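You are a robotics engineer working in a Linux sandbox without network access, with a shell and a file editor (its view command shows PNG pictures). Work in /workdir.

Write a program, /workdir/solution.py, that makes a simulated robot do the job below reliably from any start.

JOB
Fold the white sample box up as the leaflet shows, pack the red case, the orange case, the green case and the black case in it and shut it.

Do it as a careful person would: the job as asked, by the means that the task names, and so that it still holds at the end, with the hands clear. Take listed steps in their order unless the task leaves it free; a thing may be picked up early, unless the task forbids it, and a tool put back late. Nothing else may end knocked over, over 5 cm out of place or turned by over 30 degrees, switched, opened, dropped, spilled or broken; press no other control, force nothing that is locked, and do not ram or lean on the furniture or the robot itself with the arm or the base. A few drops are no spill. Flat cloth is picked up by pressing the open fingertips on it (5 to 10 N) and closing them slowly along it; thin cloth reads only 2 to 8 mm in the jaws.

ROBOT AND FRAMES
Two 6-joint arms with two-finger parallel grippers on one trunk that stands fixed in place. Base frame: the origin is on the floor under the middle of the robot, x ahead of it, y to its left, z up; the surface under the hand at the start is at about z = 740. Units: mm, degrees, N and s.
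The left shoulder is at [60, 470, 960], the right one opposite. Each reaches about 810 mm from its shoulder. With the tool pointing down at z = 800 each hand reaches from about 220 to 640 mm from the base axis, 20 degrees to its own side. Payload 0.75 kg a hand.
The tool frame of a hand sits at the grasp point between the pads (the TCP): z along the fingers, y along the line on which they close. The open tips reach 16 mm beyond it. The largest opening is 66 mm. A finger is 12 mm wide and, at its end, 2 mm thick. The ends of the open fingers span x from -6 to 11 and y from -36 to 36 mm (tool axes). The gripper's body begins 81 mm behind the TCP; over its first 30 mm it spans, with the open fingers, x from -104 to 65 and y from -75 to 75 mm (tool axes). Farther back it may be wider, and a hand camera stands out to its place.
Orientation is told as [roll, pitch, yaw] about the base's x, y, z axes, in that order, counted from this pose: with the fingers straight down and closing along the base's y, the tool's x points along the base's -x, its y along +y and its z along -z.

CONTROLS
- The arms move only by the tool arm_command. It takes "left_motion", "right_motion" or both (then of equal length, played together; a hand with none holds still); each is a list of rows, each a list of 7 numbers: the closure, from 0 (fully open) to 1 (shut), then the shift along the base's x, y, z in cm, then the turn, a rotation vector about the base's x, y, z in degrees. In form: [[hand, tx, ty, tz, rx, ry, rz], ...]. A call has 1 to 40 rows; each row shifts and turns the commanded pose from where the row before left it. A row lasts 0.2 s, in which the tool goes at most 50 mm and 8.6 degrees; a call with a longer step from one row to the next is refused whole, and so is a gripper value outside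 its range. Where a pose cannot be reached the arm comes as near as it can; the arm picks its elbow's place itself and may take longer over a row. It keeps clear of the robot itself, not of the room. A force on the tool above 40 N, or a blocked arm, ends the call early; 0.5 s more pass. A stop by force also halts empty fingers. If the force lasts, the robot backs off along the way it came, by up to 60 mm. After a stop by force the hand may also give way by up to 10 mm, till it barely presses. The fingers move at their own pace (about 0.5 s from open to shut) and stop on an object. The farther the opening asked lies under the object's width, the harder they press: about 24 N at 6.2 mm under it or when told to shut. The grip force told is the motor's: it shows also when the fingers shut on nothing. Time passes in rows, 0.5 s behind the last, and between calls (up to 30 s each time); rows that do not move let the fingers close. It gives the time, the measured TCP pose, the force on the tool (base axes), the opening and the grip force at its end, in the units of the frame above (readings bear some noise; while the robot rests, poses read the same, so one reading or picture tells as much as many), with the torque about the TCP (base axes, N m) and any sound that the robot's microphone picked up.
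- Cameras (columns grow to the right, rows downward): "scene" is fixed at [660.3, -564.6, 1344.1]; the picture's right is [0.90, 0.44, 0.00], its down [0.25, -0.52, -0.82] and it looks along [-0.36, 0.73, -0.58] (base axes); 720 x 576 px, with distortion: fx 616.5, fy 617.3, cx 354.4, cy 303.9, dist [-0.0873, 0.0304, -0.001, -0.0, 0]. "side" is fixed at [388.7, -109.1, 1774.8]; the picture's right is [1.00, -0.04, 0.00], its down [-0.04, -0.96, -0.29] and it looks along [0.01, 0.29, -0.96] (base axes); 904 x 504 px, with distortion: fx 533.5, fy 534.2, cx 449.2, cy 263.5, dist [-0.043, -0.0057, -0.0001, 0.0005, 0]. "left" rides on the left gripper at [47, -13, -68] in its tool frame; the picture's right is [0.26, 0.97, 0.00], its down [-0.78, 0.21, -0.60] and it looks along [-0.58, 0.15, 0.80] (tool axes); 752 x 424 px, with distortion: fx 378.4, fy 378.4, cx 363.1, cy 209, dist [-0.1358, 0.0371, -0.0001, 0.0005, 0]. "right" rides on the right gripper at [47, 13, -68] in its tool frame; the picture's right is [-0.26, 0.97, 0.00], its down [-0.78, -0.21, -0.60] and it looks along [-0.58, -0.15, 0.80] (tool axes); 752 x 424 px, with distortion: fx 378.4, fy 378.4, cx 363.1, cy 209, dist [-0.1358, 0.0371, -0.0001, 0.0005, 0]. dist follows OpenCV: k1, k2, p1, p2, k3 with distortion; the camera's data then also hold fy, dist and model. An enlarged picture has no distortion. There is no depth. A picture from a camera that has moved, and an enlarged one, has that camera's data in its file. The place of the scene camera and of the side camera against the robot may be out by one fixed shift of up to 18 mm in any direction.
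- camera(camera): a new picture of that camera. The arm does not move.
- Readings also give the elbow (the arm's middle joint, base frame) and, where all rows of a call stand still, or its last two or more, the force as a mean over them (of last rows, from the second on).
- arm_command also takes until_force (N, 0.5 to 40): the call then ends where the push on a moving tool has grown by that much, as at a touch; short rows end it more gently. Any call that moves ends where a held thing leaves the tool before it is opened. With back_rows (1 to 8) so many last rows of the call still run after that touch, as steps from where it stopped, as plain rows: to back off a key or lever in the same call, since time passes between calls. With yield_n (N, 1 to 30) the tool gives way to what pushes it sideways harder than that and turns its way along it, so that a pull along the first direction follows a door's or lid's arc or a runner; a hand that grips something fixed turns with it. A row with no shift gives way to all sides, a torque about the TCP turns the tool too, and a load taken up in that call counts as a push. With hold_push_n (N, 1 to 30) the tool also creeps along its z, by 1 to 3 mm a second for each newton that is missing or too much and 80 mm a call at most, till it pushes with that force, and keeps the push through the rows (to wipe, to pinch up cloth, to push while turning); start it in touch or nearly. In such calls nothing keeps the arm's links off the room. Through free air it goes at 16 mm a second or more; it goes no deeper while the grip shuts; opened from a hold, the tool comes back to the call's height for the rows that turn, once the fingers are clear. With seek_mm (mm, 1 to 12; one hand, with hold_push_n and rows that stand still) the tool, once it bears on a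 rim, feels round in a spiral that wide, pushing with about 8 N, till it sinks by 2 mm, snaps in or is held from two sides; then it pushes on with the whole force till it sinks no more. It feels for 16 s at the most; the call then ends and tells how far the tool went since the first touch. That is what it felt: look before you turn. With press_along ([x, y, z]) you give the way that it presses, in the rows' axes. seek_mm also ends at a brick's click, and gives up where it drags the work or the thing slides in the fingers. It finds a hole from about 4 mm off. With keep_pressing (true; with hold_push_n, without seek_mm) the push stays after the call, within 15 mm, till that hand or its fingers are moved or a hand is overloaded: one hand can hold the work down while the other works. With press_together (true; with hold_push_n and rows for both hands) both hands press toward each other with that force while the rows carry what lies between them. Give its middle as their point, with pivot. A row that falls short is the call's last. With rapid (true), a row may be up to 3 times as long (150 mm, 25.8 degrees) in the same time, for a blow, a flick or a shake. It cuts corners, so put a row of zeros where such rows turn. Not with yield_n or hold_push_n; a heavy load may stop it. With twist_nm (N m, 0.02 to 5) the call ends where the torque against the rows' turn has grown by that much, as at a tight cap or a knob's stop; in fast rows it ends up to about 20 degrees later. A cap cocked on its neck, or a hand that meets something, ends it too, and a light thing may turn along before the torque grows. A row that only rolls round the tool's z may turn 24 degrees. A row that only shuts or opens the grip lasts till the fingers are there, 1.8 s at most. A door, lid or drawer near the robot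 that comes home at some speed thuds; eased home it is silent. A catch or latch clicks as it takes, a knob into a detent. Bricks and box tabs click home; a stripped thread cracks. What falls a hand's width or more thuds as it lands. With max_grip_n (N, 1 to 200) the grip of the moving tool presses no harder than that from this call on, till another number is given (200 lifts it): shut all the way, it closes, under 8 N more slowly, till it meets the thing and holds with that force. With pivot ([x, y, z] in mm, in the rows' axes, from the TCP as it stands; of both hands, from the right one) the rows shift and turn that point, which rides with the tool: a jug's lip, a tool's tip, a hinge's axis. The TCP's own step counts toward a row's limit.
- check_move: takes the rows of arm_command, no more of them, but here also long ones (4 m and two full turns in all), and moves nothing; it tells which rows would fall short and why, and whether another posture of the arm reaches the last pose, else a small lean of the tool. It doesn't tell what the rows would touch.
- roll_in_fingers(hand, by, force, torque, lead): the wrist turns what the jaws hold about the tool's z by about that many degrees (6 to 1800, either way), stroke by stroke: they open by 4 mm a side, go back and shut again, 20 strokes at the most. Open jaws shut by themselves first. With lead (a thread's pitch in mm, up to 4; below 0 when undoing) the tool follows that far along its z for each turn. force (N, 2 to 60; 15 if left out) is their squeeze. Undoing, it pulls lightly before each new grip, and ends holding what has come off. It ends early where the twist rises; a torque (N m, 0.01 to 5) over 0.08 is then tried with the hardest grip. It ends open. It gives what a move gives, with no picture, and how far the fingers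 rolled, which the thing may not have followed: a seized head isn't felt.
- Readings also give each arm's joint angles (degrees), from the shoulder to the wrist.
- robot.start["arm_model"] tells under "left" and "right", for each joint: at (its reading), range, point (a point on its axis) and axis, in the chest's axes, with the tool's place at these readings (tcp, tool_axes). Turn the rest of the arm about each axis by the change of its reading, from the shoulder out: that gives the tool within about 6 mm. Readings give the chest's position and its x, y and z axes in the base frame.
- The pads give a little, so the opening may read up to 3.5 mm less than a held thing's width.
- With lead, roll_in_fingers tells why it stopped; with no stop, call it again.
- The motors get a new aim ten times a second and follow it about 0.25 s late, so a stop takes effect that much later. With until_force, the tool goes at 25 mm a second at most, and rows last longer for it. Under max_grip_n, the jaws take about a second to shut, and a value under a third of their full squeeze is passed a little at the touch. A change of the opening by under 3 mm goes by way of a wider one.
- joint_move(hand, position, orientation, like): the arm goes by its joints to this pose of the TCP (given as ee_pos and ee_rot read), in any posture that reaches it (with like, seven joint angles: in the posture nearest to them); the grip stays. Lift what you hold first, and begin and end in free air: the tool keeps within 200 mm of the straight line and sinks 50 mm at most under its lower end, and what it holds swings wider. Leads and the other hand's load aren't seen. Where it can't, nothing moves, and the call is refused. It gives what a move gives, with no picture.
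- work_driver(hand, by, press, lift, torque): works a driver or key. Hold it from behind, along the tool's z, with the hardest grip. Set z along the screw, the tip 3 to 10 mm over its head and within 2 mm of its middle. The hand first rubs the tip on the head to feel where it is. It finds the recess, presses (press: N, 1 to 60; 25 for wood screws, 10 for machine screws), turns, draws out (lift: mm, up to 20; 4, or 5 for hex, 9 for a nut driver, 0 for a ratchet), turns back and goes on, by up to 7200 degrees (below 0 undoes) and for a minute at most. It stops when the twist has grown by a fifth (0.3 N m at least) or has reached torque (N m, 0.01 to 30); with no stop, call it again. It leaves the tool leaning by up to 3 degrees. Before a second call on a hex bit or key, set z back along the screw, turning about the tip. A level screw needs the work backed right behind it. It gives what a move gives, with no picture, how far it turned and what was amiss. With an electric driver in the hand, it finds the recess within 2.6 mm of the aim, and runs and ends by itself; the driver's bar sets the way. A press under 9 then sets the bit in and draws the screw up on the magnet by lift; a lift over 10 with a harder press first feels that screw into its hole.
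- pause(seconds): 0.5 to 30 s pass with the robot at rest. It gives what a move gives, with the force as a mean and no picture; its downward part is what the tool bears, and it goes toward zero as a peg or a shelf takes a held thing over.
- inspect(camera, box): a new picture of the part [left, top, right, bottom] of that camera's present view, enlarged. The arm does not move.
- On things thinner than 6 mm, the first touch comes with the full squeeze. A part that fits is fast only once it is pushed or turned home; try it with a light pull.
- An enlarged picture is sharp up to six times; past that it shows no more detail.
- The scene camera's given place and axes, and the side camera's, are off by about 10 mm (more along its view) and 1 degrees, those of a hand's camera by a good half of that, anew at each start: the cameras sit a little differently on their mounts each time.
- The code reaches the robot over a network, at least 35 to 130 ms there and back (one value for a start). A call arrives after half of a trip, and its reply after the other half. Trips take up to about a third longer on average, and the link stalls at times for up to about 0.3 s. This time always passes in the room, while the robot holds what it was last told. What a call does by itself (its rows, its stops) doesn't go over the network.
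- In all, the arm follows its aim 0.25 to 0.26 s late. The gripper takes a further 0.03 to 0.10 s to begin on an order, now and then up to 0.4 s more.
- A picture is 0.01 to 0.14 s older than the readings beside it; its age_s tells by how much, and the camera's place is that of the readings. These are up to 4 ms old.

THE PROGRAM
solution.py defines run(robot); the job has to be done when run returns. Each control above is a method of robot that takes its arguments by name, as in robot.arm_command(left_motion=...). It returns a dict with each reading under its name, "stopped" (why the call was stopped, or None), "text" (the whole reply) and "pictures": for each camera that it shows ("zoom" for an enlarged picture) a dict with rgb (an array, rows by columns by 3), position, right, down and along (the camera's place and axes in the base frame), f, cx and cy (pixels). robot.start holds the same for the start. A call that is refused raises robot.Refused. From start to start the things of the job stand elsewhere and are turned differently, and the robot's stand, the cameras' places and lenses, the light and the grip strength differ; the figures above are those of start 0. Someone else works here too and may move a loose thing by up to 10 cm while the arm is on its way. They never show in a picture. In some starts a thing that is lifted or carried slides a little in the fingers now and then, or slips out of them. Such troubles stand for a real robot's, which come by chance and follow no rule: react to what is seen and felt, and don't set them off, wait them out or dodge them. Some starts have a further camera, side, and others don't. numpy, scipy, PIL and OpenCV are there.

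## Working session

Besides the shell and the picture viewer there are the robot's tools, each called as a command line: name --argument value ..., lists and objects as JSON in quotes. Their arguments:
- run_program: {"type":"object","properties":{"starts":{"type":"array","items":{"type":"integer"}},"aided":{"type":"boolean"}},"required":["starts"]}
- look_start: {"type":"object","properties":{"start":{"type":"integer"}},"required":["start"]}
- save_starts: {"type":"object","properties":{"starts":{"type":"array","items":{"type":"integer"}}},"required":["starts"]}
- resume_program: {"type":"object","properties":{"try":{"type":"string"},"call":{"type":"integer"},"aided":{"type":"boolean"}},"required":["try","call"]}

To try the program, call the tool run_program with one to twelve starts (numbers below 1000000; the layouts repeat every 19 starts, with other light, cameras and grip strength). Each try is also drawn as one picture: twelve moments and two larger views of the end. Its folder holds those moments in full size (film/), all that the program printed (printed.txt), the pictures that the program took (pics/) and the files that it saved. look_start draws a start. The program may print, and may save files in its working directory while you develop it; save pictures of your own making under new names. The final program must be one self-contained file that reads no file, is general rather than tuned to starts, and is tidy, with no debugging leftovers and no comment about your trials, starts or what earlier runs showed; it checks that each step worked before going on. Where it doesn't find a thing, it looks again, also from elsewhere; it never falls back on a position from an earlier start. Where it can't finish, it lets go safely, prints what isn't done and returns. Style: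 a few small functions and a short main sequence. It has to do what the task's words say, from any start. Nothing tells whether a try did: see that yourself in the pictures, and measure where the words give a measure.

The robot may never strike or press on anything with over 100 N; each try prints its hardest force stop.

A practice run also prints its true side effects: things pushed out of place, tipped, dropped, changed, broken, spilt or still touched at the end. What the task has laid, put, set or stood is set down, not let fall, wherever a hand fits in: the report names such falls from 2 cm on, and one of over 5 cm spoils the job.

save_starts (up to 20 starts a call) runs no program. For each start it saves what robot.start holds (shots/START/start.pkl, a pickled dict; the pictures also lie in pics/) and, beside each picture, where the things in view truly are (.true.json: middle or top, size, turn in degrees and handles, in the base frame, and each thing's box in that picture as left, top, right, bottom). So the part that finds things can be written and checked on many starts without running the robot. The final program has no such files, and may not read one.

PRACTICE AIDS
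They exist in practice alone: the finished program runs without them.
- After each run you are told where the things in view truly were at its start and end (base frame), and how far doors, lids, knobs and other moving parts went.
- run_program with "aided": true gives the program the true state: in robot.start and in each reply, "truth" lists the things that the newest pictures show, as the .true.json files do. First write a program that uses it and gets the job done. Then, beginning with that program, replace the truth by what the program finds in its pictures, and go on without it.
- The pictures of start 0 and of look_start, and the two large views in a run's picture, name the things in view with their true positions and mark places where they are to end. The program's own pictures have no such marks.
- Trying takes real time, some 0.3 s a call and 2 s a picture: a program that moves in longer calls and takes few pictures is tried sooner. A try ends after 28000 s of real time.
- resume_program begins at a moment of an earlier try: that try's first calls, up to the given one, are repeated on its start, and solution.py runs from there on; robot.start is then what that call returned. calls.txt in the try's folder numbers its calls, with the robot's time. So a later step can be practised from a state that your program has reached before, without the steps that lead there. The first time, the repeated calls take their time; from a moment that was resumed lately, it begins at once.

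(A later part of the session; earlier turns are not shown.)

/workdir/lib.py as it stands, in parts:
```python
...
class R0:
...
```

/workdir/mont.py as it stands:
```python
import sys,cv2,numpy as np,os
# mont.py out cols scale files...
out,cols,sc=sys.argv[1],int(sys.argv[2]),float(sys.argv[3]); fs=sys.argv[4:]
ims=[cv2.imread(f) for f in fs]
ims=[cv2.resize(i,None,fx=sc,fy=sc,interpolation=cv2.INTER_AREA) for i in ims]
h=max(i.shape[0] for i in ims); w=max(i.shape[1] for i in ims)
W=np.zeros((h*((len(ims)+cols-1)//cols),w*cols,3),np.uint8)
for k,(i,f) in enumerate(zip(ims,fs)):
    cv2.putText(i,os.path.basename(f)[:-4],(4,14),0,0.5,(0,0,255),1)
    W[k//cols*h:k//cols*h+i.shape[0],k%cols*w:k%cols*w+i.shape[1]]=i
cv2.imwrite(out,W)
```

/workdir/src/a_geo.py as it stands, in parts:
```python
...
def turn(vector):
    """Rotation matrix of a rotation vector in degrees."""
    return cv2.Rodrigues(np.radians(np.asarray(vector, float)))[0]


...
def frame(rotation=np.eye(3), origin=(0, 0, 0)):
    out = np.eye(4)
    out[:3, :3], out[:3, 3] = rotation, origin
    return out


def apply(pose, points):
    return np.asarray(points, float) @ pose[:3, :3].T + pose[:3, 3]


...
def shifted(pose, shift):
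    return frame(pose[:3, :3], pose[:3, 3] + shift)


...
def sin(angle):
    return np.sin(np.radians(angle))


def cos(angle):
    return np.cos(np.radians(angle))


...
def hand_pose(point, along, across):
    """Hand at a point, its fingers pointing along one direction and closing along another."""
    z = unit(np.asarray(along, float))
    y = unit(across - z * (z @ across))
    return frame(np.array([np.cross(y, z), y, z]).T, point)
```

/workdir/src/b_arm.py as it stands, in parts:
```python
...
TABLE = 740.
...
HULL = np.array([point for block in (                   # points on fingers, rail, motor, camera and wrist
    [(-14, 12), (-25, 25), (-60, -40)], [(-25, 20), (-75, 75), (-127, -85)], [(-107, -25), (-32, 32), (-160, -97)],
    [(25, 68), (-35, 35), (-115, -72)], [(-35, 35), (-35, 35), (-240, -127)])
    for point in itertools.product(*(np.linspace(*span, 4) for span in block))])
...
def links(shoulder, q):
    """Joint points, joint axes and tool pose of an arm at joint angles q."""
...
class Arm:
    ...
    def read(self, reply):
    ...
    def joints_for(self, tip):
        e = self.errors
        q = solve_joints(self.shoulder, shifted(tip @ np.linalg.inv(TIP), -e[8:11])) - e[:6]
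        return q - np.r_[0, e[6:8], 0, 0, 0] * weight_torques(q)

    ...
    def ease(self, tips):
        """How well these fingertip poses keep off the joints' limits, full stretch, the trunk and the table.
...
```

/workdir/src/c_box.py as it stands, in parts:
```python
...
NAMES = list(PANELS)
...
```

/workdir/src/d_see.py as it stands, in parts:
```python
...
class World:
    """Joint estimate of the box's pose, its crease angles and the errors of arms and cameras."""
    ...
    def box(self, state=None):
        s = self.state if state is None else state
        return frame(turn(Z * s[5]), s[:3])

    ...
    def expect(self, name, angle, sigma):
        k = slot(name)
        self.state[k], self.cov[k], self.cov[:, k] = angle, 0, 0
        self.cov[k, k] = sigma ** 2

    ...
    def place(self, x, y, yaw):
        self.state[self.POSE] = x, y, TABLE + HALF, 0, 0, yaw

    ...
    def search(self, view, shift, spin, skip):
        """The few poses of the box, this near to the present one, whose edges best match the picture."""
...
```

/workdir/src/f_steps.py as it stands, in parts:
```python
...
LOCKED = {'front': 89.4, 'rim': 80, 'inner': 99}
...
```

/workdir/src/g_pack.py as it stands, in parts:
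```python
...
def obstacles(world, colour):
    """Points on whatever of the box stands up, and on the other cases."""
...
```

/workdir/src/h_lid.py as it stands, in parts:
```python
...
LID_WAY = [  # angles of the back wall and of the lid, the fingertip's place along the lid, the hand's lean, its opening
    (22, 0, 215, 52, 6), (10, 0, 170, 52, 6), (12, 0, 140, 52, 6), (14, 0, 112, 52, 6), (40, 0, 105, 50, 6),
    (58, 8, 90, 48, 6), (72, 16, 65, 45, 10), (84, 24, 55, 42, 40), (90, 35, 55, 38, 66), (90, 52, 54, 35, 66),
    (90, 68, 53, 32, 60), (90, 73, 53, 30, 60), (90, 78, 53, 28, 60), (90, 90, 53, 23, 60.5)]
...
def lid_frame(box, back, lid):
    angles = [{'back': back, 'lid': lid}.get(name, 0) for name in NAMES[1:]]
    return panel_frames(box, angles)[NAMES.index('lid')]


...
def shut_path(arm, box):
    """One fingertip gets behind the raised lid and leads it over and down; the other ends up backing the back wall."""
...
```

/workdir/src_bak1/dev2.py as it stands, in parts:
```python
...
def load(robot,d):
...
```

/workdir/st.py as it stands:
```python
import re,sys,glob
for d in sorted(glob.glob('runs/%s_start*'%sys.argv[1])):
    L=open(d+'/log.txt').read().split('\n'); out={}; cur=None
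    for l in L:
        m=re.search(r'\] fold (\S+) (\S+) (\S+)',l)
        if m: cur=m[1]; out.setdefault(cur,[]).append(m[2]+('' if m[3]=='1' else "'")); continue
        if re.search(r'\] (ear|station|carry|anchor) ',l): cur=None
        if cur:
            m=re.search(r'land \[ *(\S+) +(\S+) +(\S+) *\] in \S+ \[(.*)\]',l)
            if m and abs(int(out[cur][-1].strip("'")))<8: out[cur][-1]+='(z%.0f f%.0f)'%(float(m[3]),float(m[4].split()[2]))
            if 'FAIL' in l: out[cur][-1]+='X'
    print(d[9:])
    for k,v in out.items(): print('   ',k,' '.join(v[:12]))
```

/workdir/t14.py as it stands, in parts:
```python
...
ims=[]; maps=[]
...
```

```bash
cd /workdir; for s in 64 72; do echo "== $s"; awk '/fold wing\+/{c=1} c{print} /snap lift/{exit}' runs/071_start$s/log.txt | grep "fold\|land\|held\|part\|bring" | sed 's/^\[[0-9]* [0-9]*s\] *//; s/  */ /g' | tr '\n' '~' | sed 's/~land/ land/g; s/~held/ held/g; s/~part/ part/g' | tr '~' '\n' | cut -c1-170 | head -19; done; for s in 58 59 61 64 66 67 68 69 70 71 72 75; do echo "$s $(python3 st.py 071 | sed -n "/start$s/,/rim/p" | grep -v start | sed 's/([^)]*)//g' | tr -s ' \n' ' ')"; done
```

```text
== 64
fold wing+ 0 1 land [ 0.1 -27.1 2.5] in 26.4 [-4. 2. 20.] held inside 24.1 w 59.2 sq 8 part 67 [ -0.3 -24.1 2. ] w 44.5/50.1 sq 0
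fold wing+ 10 1 land [ -1.8 -29.2 1.8] in 26.6 [-0. 0. 19.] held inside 28.4 w 63.2 sq 8
!! stopped in row 37 (left hand): the held thing left the tool; the commanded pose is now the measured one part 92 [ -0.7 -27. 3.2] w 38.0/44.7 sq 0
fold wing+ 53 1 land [ -0.3 -31.9 1.6] in 31.6 [13. -6. 20.] held inside 27.5 w 50.2 sq 2 part 144 [ -0.9 -24.2 3.3] w 12.6/16.5 sq 0
fold wing+ 84 1
fold wing- 0 -1 land [ 0.7 -25.8 1.3] in 26.4 [ 5. -4. 25.] held inside 29.3 w 64.4 sq 6 part 73 [ 1.4 -26.6 2.7] w 44.6/52.3 sq 0
fold wing- 1 -1 land [ 0.2 -26.2 2.4] in 26.4 [ 7. -6. 23.] held inside 20.4 w 54.8 sq 5 part 62 [ 2.5 -16.6 1.3] w 37.2/48.2 sq 0
fold wing- 0 -1 land [ 1.4 -25.5 0.7] in 26.4 [ 2. -2. 22.] held inside 24.0 w 59.1 sq 6 part 66 [ 1.9 -21.3 2.9] w 40.1/50.0 sq 0
fold wing- 1 -1 land [ -0.4 -26. 1. ] in 26.4 [ 5. -7. 19.] held inside 29.3 w 64.4 sq 5 part 73 [ 1.3 -25.7 2.2] w 42.1/52.3 sq 0
fold wing- 0 -1 land [ -0.4 -25.4 2.3] in 26.4 [ 5. -5. 22.] held inside 22.5 w 57.6 sq 4 part 65 [ 3.4 -17.7 0.9] w 39.1/49.3 sq 0
fold wing- 0 -1 land [ 0.7 -26.9 0.9] in 26.4 [ 3. -1. 14.] held inside 24.9 w 60.0 sq 8 part 68 [ 2.7 -20.7 2.1] w 39.5/50.4 sq 0
fold wing- 0 -1 land [ 0.6 -24.5 0.9] in 26.4 [ 5. -6. 21.] held inside 23.0 w 58.1 sq 4 part 65 [ 1.5 -20.8 2.7] w 45.6/49.5 sq 6
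fold wing- 33 -1 land [ 1.7 -29.8 1.1] in 31.3 [ 6. -2. 20.] held inside 26.0 w 56.1 sq 6 part 144 [ 1.4 -22.8 2.7] w 11.7/15.7 sq 0
fold wing- 74 -1
fold flap 0 1 land [ -0.6 -22.9 1.7] in 25.5 [ 4. -2. 24.] held inside 27.2 w 63.2 sq 7 part 70 [ -3.9 -24.1 2.1] w 41.8/52.5 sq 0
fold flap -1 1 land [ -1.3 -22.3 1.9] in 25.5 [-0. -0. 23.] held inside 19.6 w 55.6 sq 6 part 61 [ -4.2 -17.2 0.8] w 42.2/48.7 sq 0
fold flap -0 1 land [ -0.4 -23.5 0.7] in 25.5 [ 5. -1. 16.] held inside 23.4 w 59.4 sq 6 part 65 [ -2. -21.9 1.9] w 40.0/50.7 sq 0
fold flap 23 1 land [ -0. -26.8 0.8] in 27.8 [ 7. -2. 17.] held inside 25.5 w 59.1 sq 9 part 106 [ -2.4 -21.1 2.3] w 30.3/36.2 sq 0
== 72
fold wing+ 0 1 land [ -0.5 -25.8 1.2] in 26.4 [-8. 4. 17.] held inside 25.8 w 60.9 sq 6 part 69 [ 1. -26.9 2.1] w 44.7/50.8 sq 0
fold wing+ 14 1 land [ 0.6 -28. 1.2] in 27.1 [10. -4. 19.] held inside 28.0 w 62.3 sq 8 part 98 [ 1.2 -29. 2.4] w 34.7/41.5 sq 0
fold wing+ 57 1 land [ 0.9 -32.8 1.2] in 31.6 [ 6. -4. 17.] held inside 29.7 w 50.8 sq 2 part 144 [ 0.6 -30.5 2.8] w 14.9/17.9 sq 0
fold wing+ 81 1
fold wing- 0 -1 land [ 0.2 -25.4 2.6] in 26.4 [ 2. -3. 23.] held inside 22.5 w 57.6 sq 6 part 65 [ 3.4 -18.8 2.1] w 39.5/49.3 sq 0
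fold wing- -0 -1 land [ -0.5 -24.3 2.7] in 26.4 [ 4. -4. 27.] held inside 20.4 w 55.5 sq 4 part 62 [ 4.6 -15. 0.7] w 37.4/48.2 sq 0
fold wing- -0 -1 land [ 0.1 -26. 0.8] in 26.4 [ 5. -5. 17.] held inside 25.4 w 60.5 sq 5 part 68 [ 3.6 -21.8 2.3] w 44.6/50.7 sq 0
fold wing- -1 -1 land [ 0.5 -25.6 1.3] in 26.4 [ 3. -4. 17.] held inside 23.0 w 58.1 sq 4 part 65 [ 4.5 -18.8 1.6] w 43.2/49.5 sq 0
fold wing- -0 -1 land [ -0.5 -25.3 3. ] in 26.4 [ 5. -3. 28.] held inside 20.4 w 54.5 sq 3 part 62 [ 5.6 -14.5 0. ] w 36.7/48.2 sq 0
fold wing- -1 -1 land [ 1.5 -24. 0.9] in 26.4 [-0. 0. 18.] held inside 23.2 w 58.3 sq 7 part 66 [ 3.9 -19. 2.2] w 42.0/49.6 sq 0
bring [ 22.9 -19.5 0. 0. 0. -4.2]
fold wing- 1 -1 land [ 1.5 -26.6 1.4] in 26.4 [ 5. -2. 18.] held inside 24.6 w 59.7 sq 6 part 67 [ 3.4 -20.9 2.2] w 43.6/50.3 sq 0
fold wing- -0 -1 land [ -1. -24.3 2.7] in 26.4 [ 4. -4. 23.] held inside 20.4 w 54.2 sq 4 part 62 [ 3.5 -14.7 0.6] w 39.7/48.2 sq 0
fold wing- -1 -1 land [ 0.5 -25.5 0.8] in 26.4 [ 4. -2. 18.] held inside 24.6 w 59.7 sq 7 part 67 [ 2.5 -20.7 2.5] w 43.9/50.3 sq 0
fold wing- -0 -1 land [ 0. -25.3 1. ] in 26.4 [ 2. -0. 20.] held inside 26.4 w 61.5 sq 6 part 69 [ 2.2 -21.4 2.3] w 40.9/51.1 sq 0
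fold wing- -0 -1 land [ 0.2 -24.9 2.7] in 26.4 [ 1. -1. 28.] held inside 20.4 w 53.9 sq 3 part 62 [ 3.4 -15. 0.5] w 40.0/48.2 sq 0
fold wing- -0 -1 land [ -0.1 -25. 0.6] in 26.4 [ 2. -3. 18.] held inside 23.9 w 59.0 sq 7 part 66 [ 2.1 -20.3 2.4] w 42.1/50.0 sq 0
fold wing- -0 -1 land [ 0.5 -25.2 0.8] in 26.4 [ 4. -4. 22.] held inside 27.2 w 62.3 sq 6 part 70 [ 2. -23.4 2.1] w 43.6/51.5 sq 0
fold wing- -0 -1 land [ -0. -26.7 2.1] in 26.4 [ 4. -2. 28.] held inside 20.4 w 55.3 sq 4 part 62 [ 2.7 -15.5 0.7] w 42.1/48.2 sq 0
58  side- 0' 1' 1' 1' 1' 1' 1' 1' 1' 2' 2' 2' side+ 0 -0 12 29 61 side+ 0 1 1 11 37 side- 0' 10' 40' rim 0 12 
59  side+ 0 1 1 11 37 side- 0' 10' 40' rim 0 12 
61  side- 0' 9' 33' 63' side+ 0 15 46 rim 0' 
64  side+ 0 25 56 side- 0' 24' 45' rim 0X 11 
66  side- 0' 1' 1' 27' 52' side+ 0 25 60 rim 0' 
67  side- 0' 1' 1' 4' 29' 62' side+ 0 5 31 60 rim 0' 
68  side- 0' 1' 1' 27' 60' side+ 0 19 35 rim 0' 12' 
69  side+ 0 0 0 8 39 side- 0' 25' 43' rim -0 
70  side- 0' 2' 20' 50' side+ 0 26 60 rim 0' 
71  side- 0' 1' 1' 2' 1' 1' 1' 1' 1' 1' 13'X 36'X side+ -0 15X 14 43 rim 0' 9' 
72  side+ 0' 27' 56' side- 0 29 62 rim 0 
75  side- 0' 6'X 29' 63' side+ 0 26 59 rim 0' 
```

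```bash
cd /workdir; ls runs/071_start61/pics | grep "^6[6-9]" | grep png | tr '\n' ' '; grep -h "^\[678 \|^\[706 " runs/071_start61/log.txt | cut -c1-330 | head -1; sed -n 672,690p runs/071_start61/calls.txt | tr '\n' ';'; cat lib.py | head -40; cat t16.py
```

```text
666_left.png 676_left.png 686_left.png 695_left.png [678 1328s]    !! stopped in row 7 (left hand): the force on the tool passed its limit at 40 N (the readings are from after the stop); the commanded pose is now the measured one
672 1309.8 s camera;673 1315.2 s arm_command;674 1316.0 s joint_move;675 1317.8 s arm_command;676 1321.3 s arm_command;677 1326.2 s arm_command;678 1328.1 s arm_command;679 1328.9 s arm_command;680 1329.7 s arm_command;681 1330.6 s arm_command;682 1332.0 s arm_command;683 1335.0 s arm_command;684 1335.8 s joint_move;685 1338.2 s arm_command;686 1339.0 s joint_move;687 1339.1 s camera;688 1341.3 s arm_command;689 1343.6 s arm_command;690 1343.7 s camera;import sys,os,pickle,numpy as np,cv2,glob
src=''.join(open(f).read() for f in sorted(glob.glob('/workdir/src/[a-k]_*.py'))+['/workdir/src/dev.py'])
exec(compile(src,'src','exec'))
class R0:
    def __init__(s,n): s.start=pickle.load(open('/workdir/shots/%d/start.pkl'%n,'rb'))
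def world(n=18,x=410,y=215,yaw=35,**ang):
    w=World(R0(n)); w.place(x,y,yaw,1,1); return w
def qs(a,path):
    Q=np.array([a.joints_for(p[0]) for st in path for p in st[1]]); return Q.min(0),Q.max(0)
from lib import *
w=World(R0(18)); L,R=w.left,w.right
for d in ((0,0,0),(14,0,7),(-14,0,-7),(14,-14,7)):
  w.place(440+d[0],70+d[1],5+d[2]); b=w.box()
  for tilt,top,sp in ((45,94,.7),(55,94,.7),(55,90,.7),(60,94,.7),(55,94,.55)):
    out=[]
    for st in (1,-1):
      g=hand_pose((-82.5,180,14),(0,-sin(tilt),-cos(tilt)),X*st); P=[lid_frame(b,sp*a,(1-sp)*a)@g for a in np.linspace(0,top,10)]
      out.append(np.array([L.ease([p]) for p in P])[[0,2,4,7,8,9]].round())
    print(d,tilt,top,sp,*out,L.joints_for(P[-1]).round())
```

```bash
cd /workdir; cat > t19.py <<'E'
from lib import *
w=World(R0(18)); L,R=w.left,w.right
w.place(442,64,6); b=w.box()
for way,p in zip(LID_WAY,shut_path(L,b)):
    q=L.joints_for(p[0]); pts,ax,T=links(L.shoulder,q)
    print(way,q.round(),'tip',apply(np.linalg.inv(b),p[0][:3,3]).round(),'minz %.0f'%(apply(p[0],HULL)[:,2].min()-TABLE),'wrist',pts[3].round(),'toolx',p[0][:3,0].round(1),'%.1f'%L.ease([p[0]]))
E
python3 t19.py; sed -n '/^\[677/,/^\[687/p' runs/071_start61/log.txt | cut -c1-150; grep -c "" runs/071_start61/printed.txt; python3 mont.py v/m.png 2 0.7 runs/071_start61/dbg/687_strip.jpg runs/071_start61/dbg/691_side.jpg
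```

```text
(22, 0, 215, 52, 6) [ 12.  23. 123. -62.  63.  50.] tip [  0. 311.  92.] minz 87 wrist [394. 543. 967.] toolx [-1.  -0.1  0. ] 38.4
(10, 0, 170, 52, 6) [  7.  33. 122. -71.  57.  60.] tip [  0. 281.  33.] minz 27 wrist [397. 513. 907.] toolx [-1.  -0.1  0. ] 9.7
(12, 0, 140, 52, 6) [  2.  33. 122. -75.  55.  58.] tip [  0. 250.  34.] minz 28 wrist [401. 483. 909.] toolx [-1.  -0.1  0. ] 10.2
(14, 0, 112, 52, 6) [ -3.  33. 121. -78.  53.  57.] tip [  0. 222.  33.] minz 28 wrist [404. 455. 908.] toolx [-1.  -0.1  0. ] 10.0
(40, 0, 105, 50, 6) [ -9.  23. 120. -73.  51.  42.] tip [  0. 186.  91.] minz 90 wrist [408. 414. 972.] toolx [-1.  -0.1  0. ] 41.0
(58, 8, 90, 48, 6) [-18.  21. 115. -70.  46.  29.] tip [  0. 132. 116.] minz 118 wrist [ 414.  356. 1002.] toolx [-1.  -0.1  0. ] 38.3
(72, 16, 65, 45, 10) [-25.  25. 110. -67.  41.  21.] tip [  0.  90. 102.] minz 111 wrist [419. 306. 997.] toolx [-1.  -0.1  0. ] 33.3
(84, 24, 55, 42, 40) [-28.  28. 106. -64.  38.  17.] tip [ 0. 73. 82.] minz 97 wrist [422. 281. 985.] toolx [-1.  -0.1  0. ] 30.2
(90, 35, 55, 38, 66) [-30.  30. 104. -57.  36.   9.] tip [ 0. 65. 69.] minz 87 wrist [424. 262. 981.] toolx [-1.  -0.1  0. ] 28.3
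(90, 52, 54, 35, 66) [-32.  32. 101. -51.  35.   2.] tip [ 0. 55. 59.] minz 79 wrist [426. 242. 978.] toolx [-1.  -0.1  0. ] 27.4
(90, 68, 53, 32, 60) [-34.  34.  97. -45.  35.  -5.] tip [ 0. 46. 49.] minz 71 wrist [428. 224. 974.] toolx [-1.  -0.1  0. ] 27.1
(90, 73, 53, 30, 60) [-35.  35.  96. -41.  36. -10.] tip [ 0. 45. 46.] minz 69 wrist [429. 217. 975.] toolx [-1.  -0.1  0. ] 27.6
(90, 78, 53, 28, 60) [-35.  36.  95. -37.  36. -14.] tip [ 0. 44. 42.] minz 67 wrist [429. 209. 975.] toolx [-1.  -0.1  0. ] 28.2
(90, 90, 53, 23, 60.5) [-37.  37.  91. -27.  38. -23.] tip [ 0. 44. 33.] minz 62 wrist [431. 192. 974.] toolx [-1.  -0.1  0. ] 26.9
1
```

```bash
cd /workdir; cat > t20.py <<'E'
from lib import *
from scipy.spatial import cKDTree
w=World(R0(18)); L,R=w.left,w.right
for n in NAMES[1:7]: w.expect(n,89,1)
for n,a in LOCKED.items(): w.expect(n,a,1)
H=np.array([p for b in ([(-7,7),(-4,4),(-20,0)],[(-14, 12), (-25, 25), (-60, -40)], [(-25, 20), (-75, 75), (-127, -85)], [(-107, -25), (-32, 32), (-160, -97)],[(25, 68), (-35, 35), (-115, -72)], [(-35, 35), (-35, 35), (-240, -127)]) for p in itertools.product(*(np.linspace(*s,7) for s in b))])
def clr(tip,pts):
    x,y,z=apply(np.linalg.inv(tip),pts).T
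    return np.max([z, x - np.interp(-z, [0, 60, 97], [5, 17, 65]), -x - np.interp(-z, [0, 60, 97], [5, 28, 104]), abs(y) - np.interp(-z, [0,40, 85,86], [2,21,42, 75])],0).min()
w.place(440,70,5); b=w.box(); w.cases={}; pts=obstacles(w,None)
for tilt in (48,55,60):
  for st in (1,-1):
    out=[]
    for d in ((0,0,0),(14,0,7),(-14,0,-7),(14,-14,7),(-10,10,7)):
      bb=frame(turn(Z*(5+d[2])),(440+d[0],70+d[1],741.5))
      g=hand_pose((-82.5,180,14),(0,-sin(tilt),-cos(tilt)),X*st); P=[lid_frame(bb,.92*a,.08*a)@g for a in np.linspace(0,85,10)]
      out.append(round(L.ease(P),1))
    print(tilt,st,out,P[-1][:3,0].round(1))
res=[]
for tilt,st in ((55,1),(55,-1)):
  g=hand_pose((-82.5,180,14),(0,-sin(tilt),-cos(tilt)),X*st); P=[lid_frame(b,.92*a,.08*a)@g for a in np.linspace(0,85,10)]
  T=cKDTree(np.concatenate([apply(p,H) for p in P[5:]]))
  for y,ly,lx,s in itertools.product((-12,22),(25,30,35,40),(0,10,20),(1,-1)):
    tip=b@hand_pose((30,y,18.5),(np.tan(np.radians(lx)),np.tan(np.radians(ly)),-1),Y*s)
    e=min(R.ease([shifted(tip,d)]) for d in (Z*0,np.array([10,10,0]),Z*50))
    res.append((tilt,st,y,ly,lx,s,round(e,1),round(clr(tip,pts)),round(T.query(apply(tip,H))[0].min())))
for r in res:
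    if r[6]>0 and r[7]>2 and r[8]>15: print(r)
E
python3 t20.py
```

```text
48 1 [np.float64(2.6), np.float64(2.6), np.float64(2.6), np.float64(1.4), np.float64(-2.3)] [-0.2  0.8  0.6]
48 -1 [np.float64(-3.6), np.float64(-3.6), np.float64(-3.6), np.float64(-3.6), np.float64(-3.6)] [ 0.2 -0.8 -0.6]
55 1 [np.float64(-3.5), np.float64(-4.2), np.float64(-3.5), np.float64(-3.6), np.float64(-9.4)] [-0.2  0.8  0.5]
55 -1 [np.float64(-12.3), np.float64(-12.3), np.float64(-12.3), np.float64(-12.3), np.float64(-12.3)] [ 0.2 -0.8 -0.5]
60 1 [np.float64(-7.7), np.float64(-8.4), np.float64(-7.7), np.float64(-7.8), np.float64(-166.7)] [-0.2  0.9  0.4]
60 -1 [np.float64(-18.3), np.float64(-18.3), np.float64(-18.3), np.float64(-18.3), np.float64(-18.3)] [ 0.2 -0.9 -0.4]
(55, -1, -12, 30, 10, -1, np.float64(0.8), 3, 22)
```

```bash
cd /workdir; python3 - <<'E'
import re
s=open('t20.py').read()
s=s[:s.index('for tilt in (48')]
s+='''
def lp(bb,tilt,st,y=180,top=85,wing=-1):
    g=hand_pose((82.5*wing,y,14),(0,-sin(tilt),-cos(tilt)),X*st); return [lid_frame(bb,.92*a,.08*a)@g for a in np.linspace(0,top,10)]
for tilt,y in itertools.product((40,44,48),(180,200)):
    out=[]
    for d in ((0,0,0),(14,0,7),(-14,0,-7),(14,-14,7),(-10,10,7)):
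      bb=frame(turn(Z*(5+d[2])),(440+d[0],70+d[1],741.5)); P=lp(bb,tilt,1,y)
      out.append((round(float(L.ease(P[:3])),1),round(float(L.ease(P[3:])),1)))
    print(tilt,y,out,L.joints_for(P[0]).round(),L.joints_for(P[-1]).round())
for tilt,top in ((46,80),(46,72)):
  P=lp(b,tilt,1,190,top)
  T=cKDTree(np.concatenate([apply(p,H) for p in P[5:]]))
  for x,y,ly,lx,s in itertools.product((30,42),(-12,22),(25,30,35,40,45),(0,10,20),(1,-1)):
    tip=b@hand_pose((x,y,18.5),(np.tan(np.radians(lx)),np.tan(np.radians(ly)),-1),Y*s)
    e=min(R.ease([shifted(tip,d)]) for d in (Z*0,Z*50))
    r=(tilt,top,x,y,ly,lx,s,round(float(e),1),round(clr(tip,pts)),round(T.query(apply(tip,H))[0].min()))
    if r[7]>0 and r[8]>1 and r[9]>20: print(r)
'''
open('t21.py','w').write(s)
E
python3 t21.py
```

```text
40 180 [(9.5, 3.4), (9.5, -7.6), (9.5, 9.9), (9.5, -13.9), (2.4, 1.4)] [ -23.   23.  143. -109.   34.  159.] [-58.  58.  45.  16. 120.  23.]
40 200 [(9.5, 1.5), (9.1, -9.5), (9.5, 8.8), (9.1, -15.6), (1.1, -0.6)] [ -19.   22.  146. -106.   35.  161.] [-58.  56.  45.  17. 122.  23.]
44 180 [(6.0, 6.9), (6.0, 0.2), (6.0, 12.0), (6.0, -7.2), (2.1, 5.7)] [ -21.   25.  144. -112.   39.  165.] [-58.  54.  50.  15. 114.  22.]
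44 200 [(6.0, 6.5), (6.0, -1.9), (6.0, 11.8), (6.0, -9.6), (0.6, 4.7)] [ -17.   24.  146. -109.   40.  167.] [-58.  52.  50.  15. 116.  22.]
48 180 [(2.6, 9.3), (2.6, 4.3), (2.6, 14.2), (2.6, 1.4), (-2.3, 5.1)] [ -19.   27.  145. -114.   44.  170.] [-57.  50.  56.  13. 109.  21.]
48 200 [(2.6, 9.0), (1.5, 4.0), (2.6, 13.9), (2.1, -0.2), (-4.1, 4.0)] [ -15.   27.  147. -111.   45.  172.] [-57.  48.  55.  13. 111.  22.]
(46, 80, 42, -12, 30, 10, 1, 1.4, 4, 25)
(46, 72, 30, -12, 30, 10, 1, 4.2, 4, 21)
(46, 72, 30, 22, 40, 10, 1, 0.4, 4, 24)
(46, 72, 42, -12, 30, 10, 1, 1.4, 4, 30)
```

```bash
cd /workdir; ls runs/071_start61/pics | grep png | sed -n '150,175p' | tr '\n' ' '; ls runs/071_start61/film; python3 mont.py v/m.png 2 0.7 $(ls runs/071_start61/pics/*_left.png | grep -E "/(676|666)_") runs/071_start61/dbg/691_side.jpg start0/pics/000_side.png
```

```text
1350_left.png 1352_left.png 1353_scene.png 1355_left.png 1364_left.png 1372_zoom.png 1373_zoom.png 1377_zoom.png 1378_zoom.png 1385_zoom.png 1386_zoom.png 1392_zoom.png 1393_zoom.png 1399_zoom.png 1400_zoom.png 1402_zoom.png 1403_zoom.png 1405_zoom.png 1406_zoom.png 140_zoom.png 1410_zoom.png 1411_zoom.png 1416_left.png 1419_left.png 141_zoom.png 1421_left.png 00_0s.png
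01_70s.png
02_179s.png
03_356s.png
04_663s.png
05_882s.png
06_1091s.png
07_1494s.png
08_1816s.png
09_2095s.png
10_2390s.png
11_2574s.png
```

View /workdir/v/m.png

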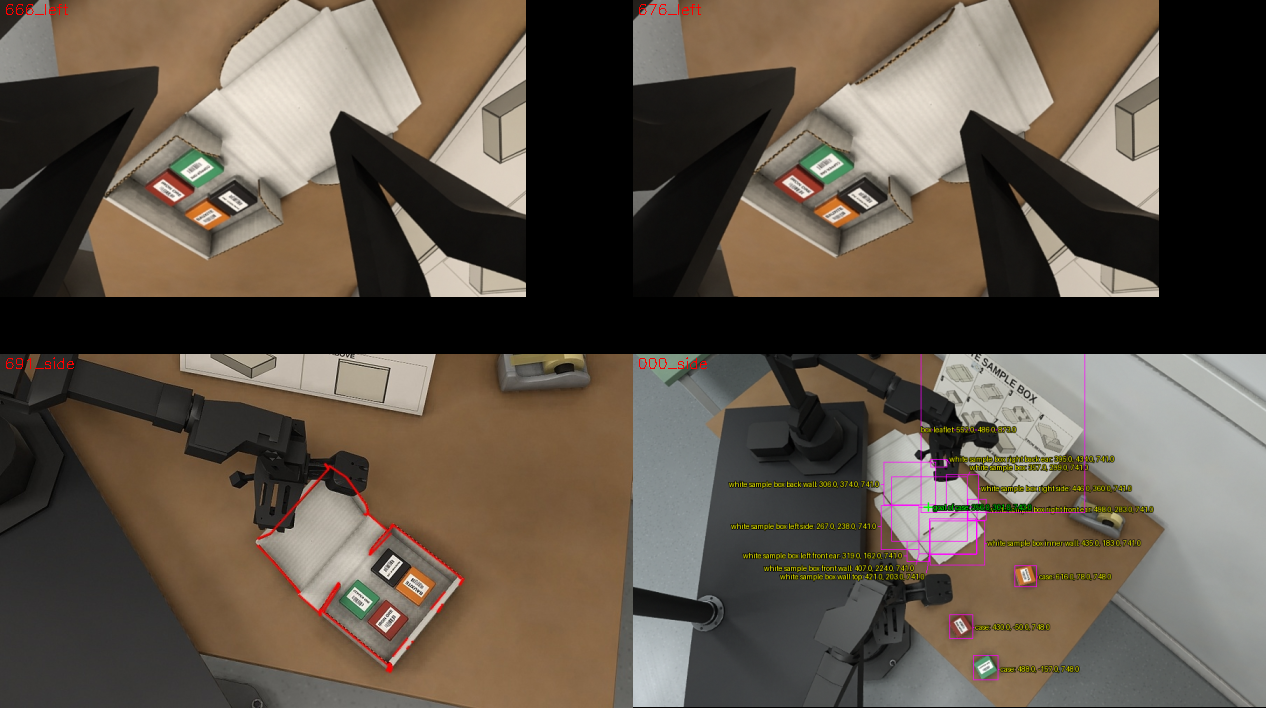

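```bash
cd /workdir; python3 - <<'E'
import json,glob
for n in range(19):
    T={}
    for f in glob.glob('shots/%d/**/*.true.json'%n,recursive=True):
        d=json.load(open(f)); d=d if isinstance(d,list) else d['things']
        for t in d:
            if 'sample box' not in t['name'] and 'case' not in t['name']: T[t['name']]=t
    print(n,[(k[:12],[int(v) for v in t.get('centre',[])],[int(v) for v in t.get('size',[])],t.get('yaw'),t.get('tilt')) for k,t in T.items()])
E
```

```text
0 [('box leaflet', [552, 486, 873], [420, 193, 265], -47.0, 0)]
1 []
2 [('box leaflet', [441, 577, 873], [420, 193, 265], -51.0, 0)]
3 []
4 []
5 []
6 []
7 []
8 []
9 [('box leaflet', [498, 576, 873], [420, 193, 265], -41.0, 0)]
10 [('box leaflet', [622, 428, 873], [420, 193, 265], -49.0, 0)]
11 []
12 [('box leaflet', [527, 552, 873], [420, 193, 265], -40.0, 0)]
13 []
14 []
15 []
16 []
17 []
18 []
```

```bash
cd /workdir; ls shots | tr '\n' ' '; python3 - <<'E'
import json,glob,re,collections
T=collections.defaultdict(dict)
for f in glob.glob('shots/*/**/*.true.json',recursive=True)+glob.glob('runs/07[01]*/pics/0[0-4]*.true.json'):
    n=int(re.search(r'(?:shots/|start)(\d+)',f)[1])%19
    d=json.load(open(f)); d=d if isinstance(d,list) else d['things']
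    for t in d:
        if 'sample box' not in t['name'] and t['name']!='case': T[n][t['name']]=t
for n in sorted(T): print(n,[(k[:12],[int(v) for v in t.get('centre',[])],t.get('yaw')) for k,t in T[n].items()])
E
cat t14.py | head -30
```

```text
0 1 10 11 12 13 14 15 16 17 18 2 3 4 5 6 7 8 9 0 [('box leaflet', [552, 486, 873], -47.0)]
2 [('box leaflet', [441, 577, 873], -51.0)]
9 [('box leaflet', [498, 576, 873], -41.0)]
10 [('box leaflet', [622, 428, 873], -49.0)]
12 [('box leaflet', [527, 552, 873], -40.0)]
from t6 import *
ims=[]; maps=[]
for n in range(19):
    w=World(R0(n)); T=things(n); b=[t for t in T if t['name']=='white sample box'][0]
    w.place(*b['centre'][:2],b['yaw']); grid=level_grid((450,100),520,TABLE,4.); free=np.zeros(grid.shape[:2],bool); pic=None
    for name in w.misses:
        v=View(name,w.robot.start['pictures'][name]); w.look(v,shift=40,spin=6); w.state[:2]=w.state[:2]
        px=w.pixels(v,grid); rgb=sample(cv2.GaussianBlur(v.picture['rgb'],(0,0),1),px).astype('f4')*v.inside(px)[...,None]
        ch=(rgb[...,0]-rgb[...,2])/(rgb.sum(2)+20); m=(ch>.13)&(rgb.max(2)>45); free|=m
        if pic is None: pic=rgb.copy()
        else: pic[m]=rgb[m]
    im=pic[::-1,::-1,::-1].clip(0,255).astype('u1').copy(); P=lambda p:np.c_[(620-np.array(p)[:,1])/4,(970-np.array(p)[:,0])/4].astype('i4')
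    for st,c in (((415,160,7),(255,0,0)),((440,70,5),(0,255,0))):
        cv2.polylines(im,[P(outline(np.concatenate(blank(*st))[np.abs(apply(np.linalg.inv(frame(turn(Z*st[2]),(*st[:2],0))),np.c_[np.concatenate(blank(*st)),np.zeros(len(np.concatenate(blank(*st))))])[:,:2]-(0,100)).__le__((117,176)).all(1)])[:,0])],1,c)
    cv2.putText(im,str(n),(5,20),0,.7,(0,0,255),2); ims.append(cv2.resize(im,None,fx=1.2,fy=1.2))
ims.append(ims[0]*0)
cv2.imwrite('v/m.png',np.vstack([np.hstack(ims[i:i+5]) for i in range(0,20,5)]))
```

```bash
cd /workdir; python3 - <<'E'
s=open('t14.py').read()
s=s.replace("for st,c in (((415,160,7),(255,0,0)),((440,70,5),(0,255,0))):","for g in range(0,800,100): cv2.line(im,tuple(map(int,P([(g+200,620)])[0])),tuple(map(int,P([(g+200,-400)])[0])),(90,90,90)); cv2.line(im,tuple(map(int,P([(0,g-200)])[0])),tuple(map(int,P([(970,g-200)])[0])),(90,90,90))\n    for st,c in (((440,70,5),(0,255,0)),):")
s=s.replace("ims.append(cv2.resize(im,None,fx=1.2,fy=1.2))","ims.append(cv2.resize(im[30:215,:215],None,fx=1.5,fy=1.5)); cv2.putText(ims[-1],str(n),(5,20),0,.7,(0,0,255),2)")
open('t22.py','w').write(s)
E
python3 t22.py
```

```text
(no output)
```

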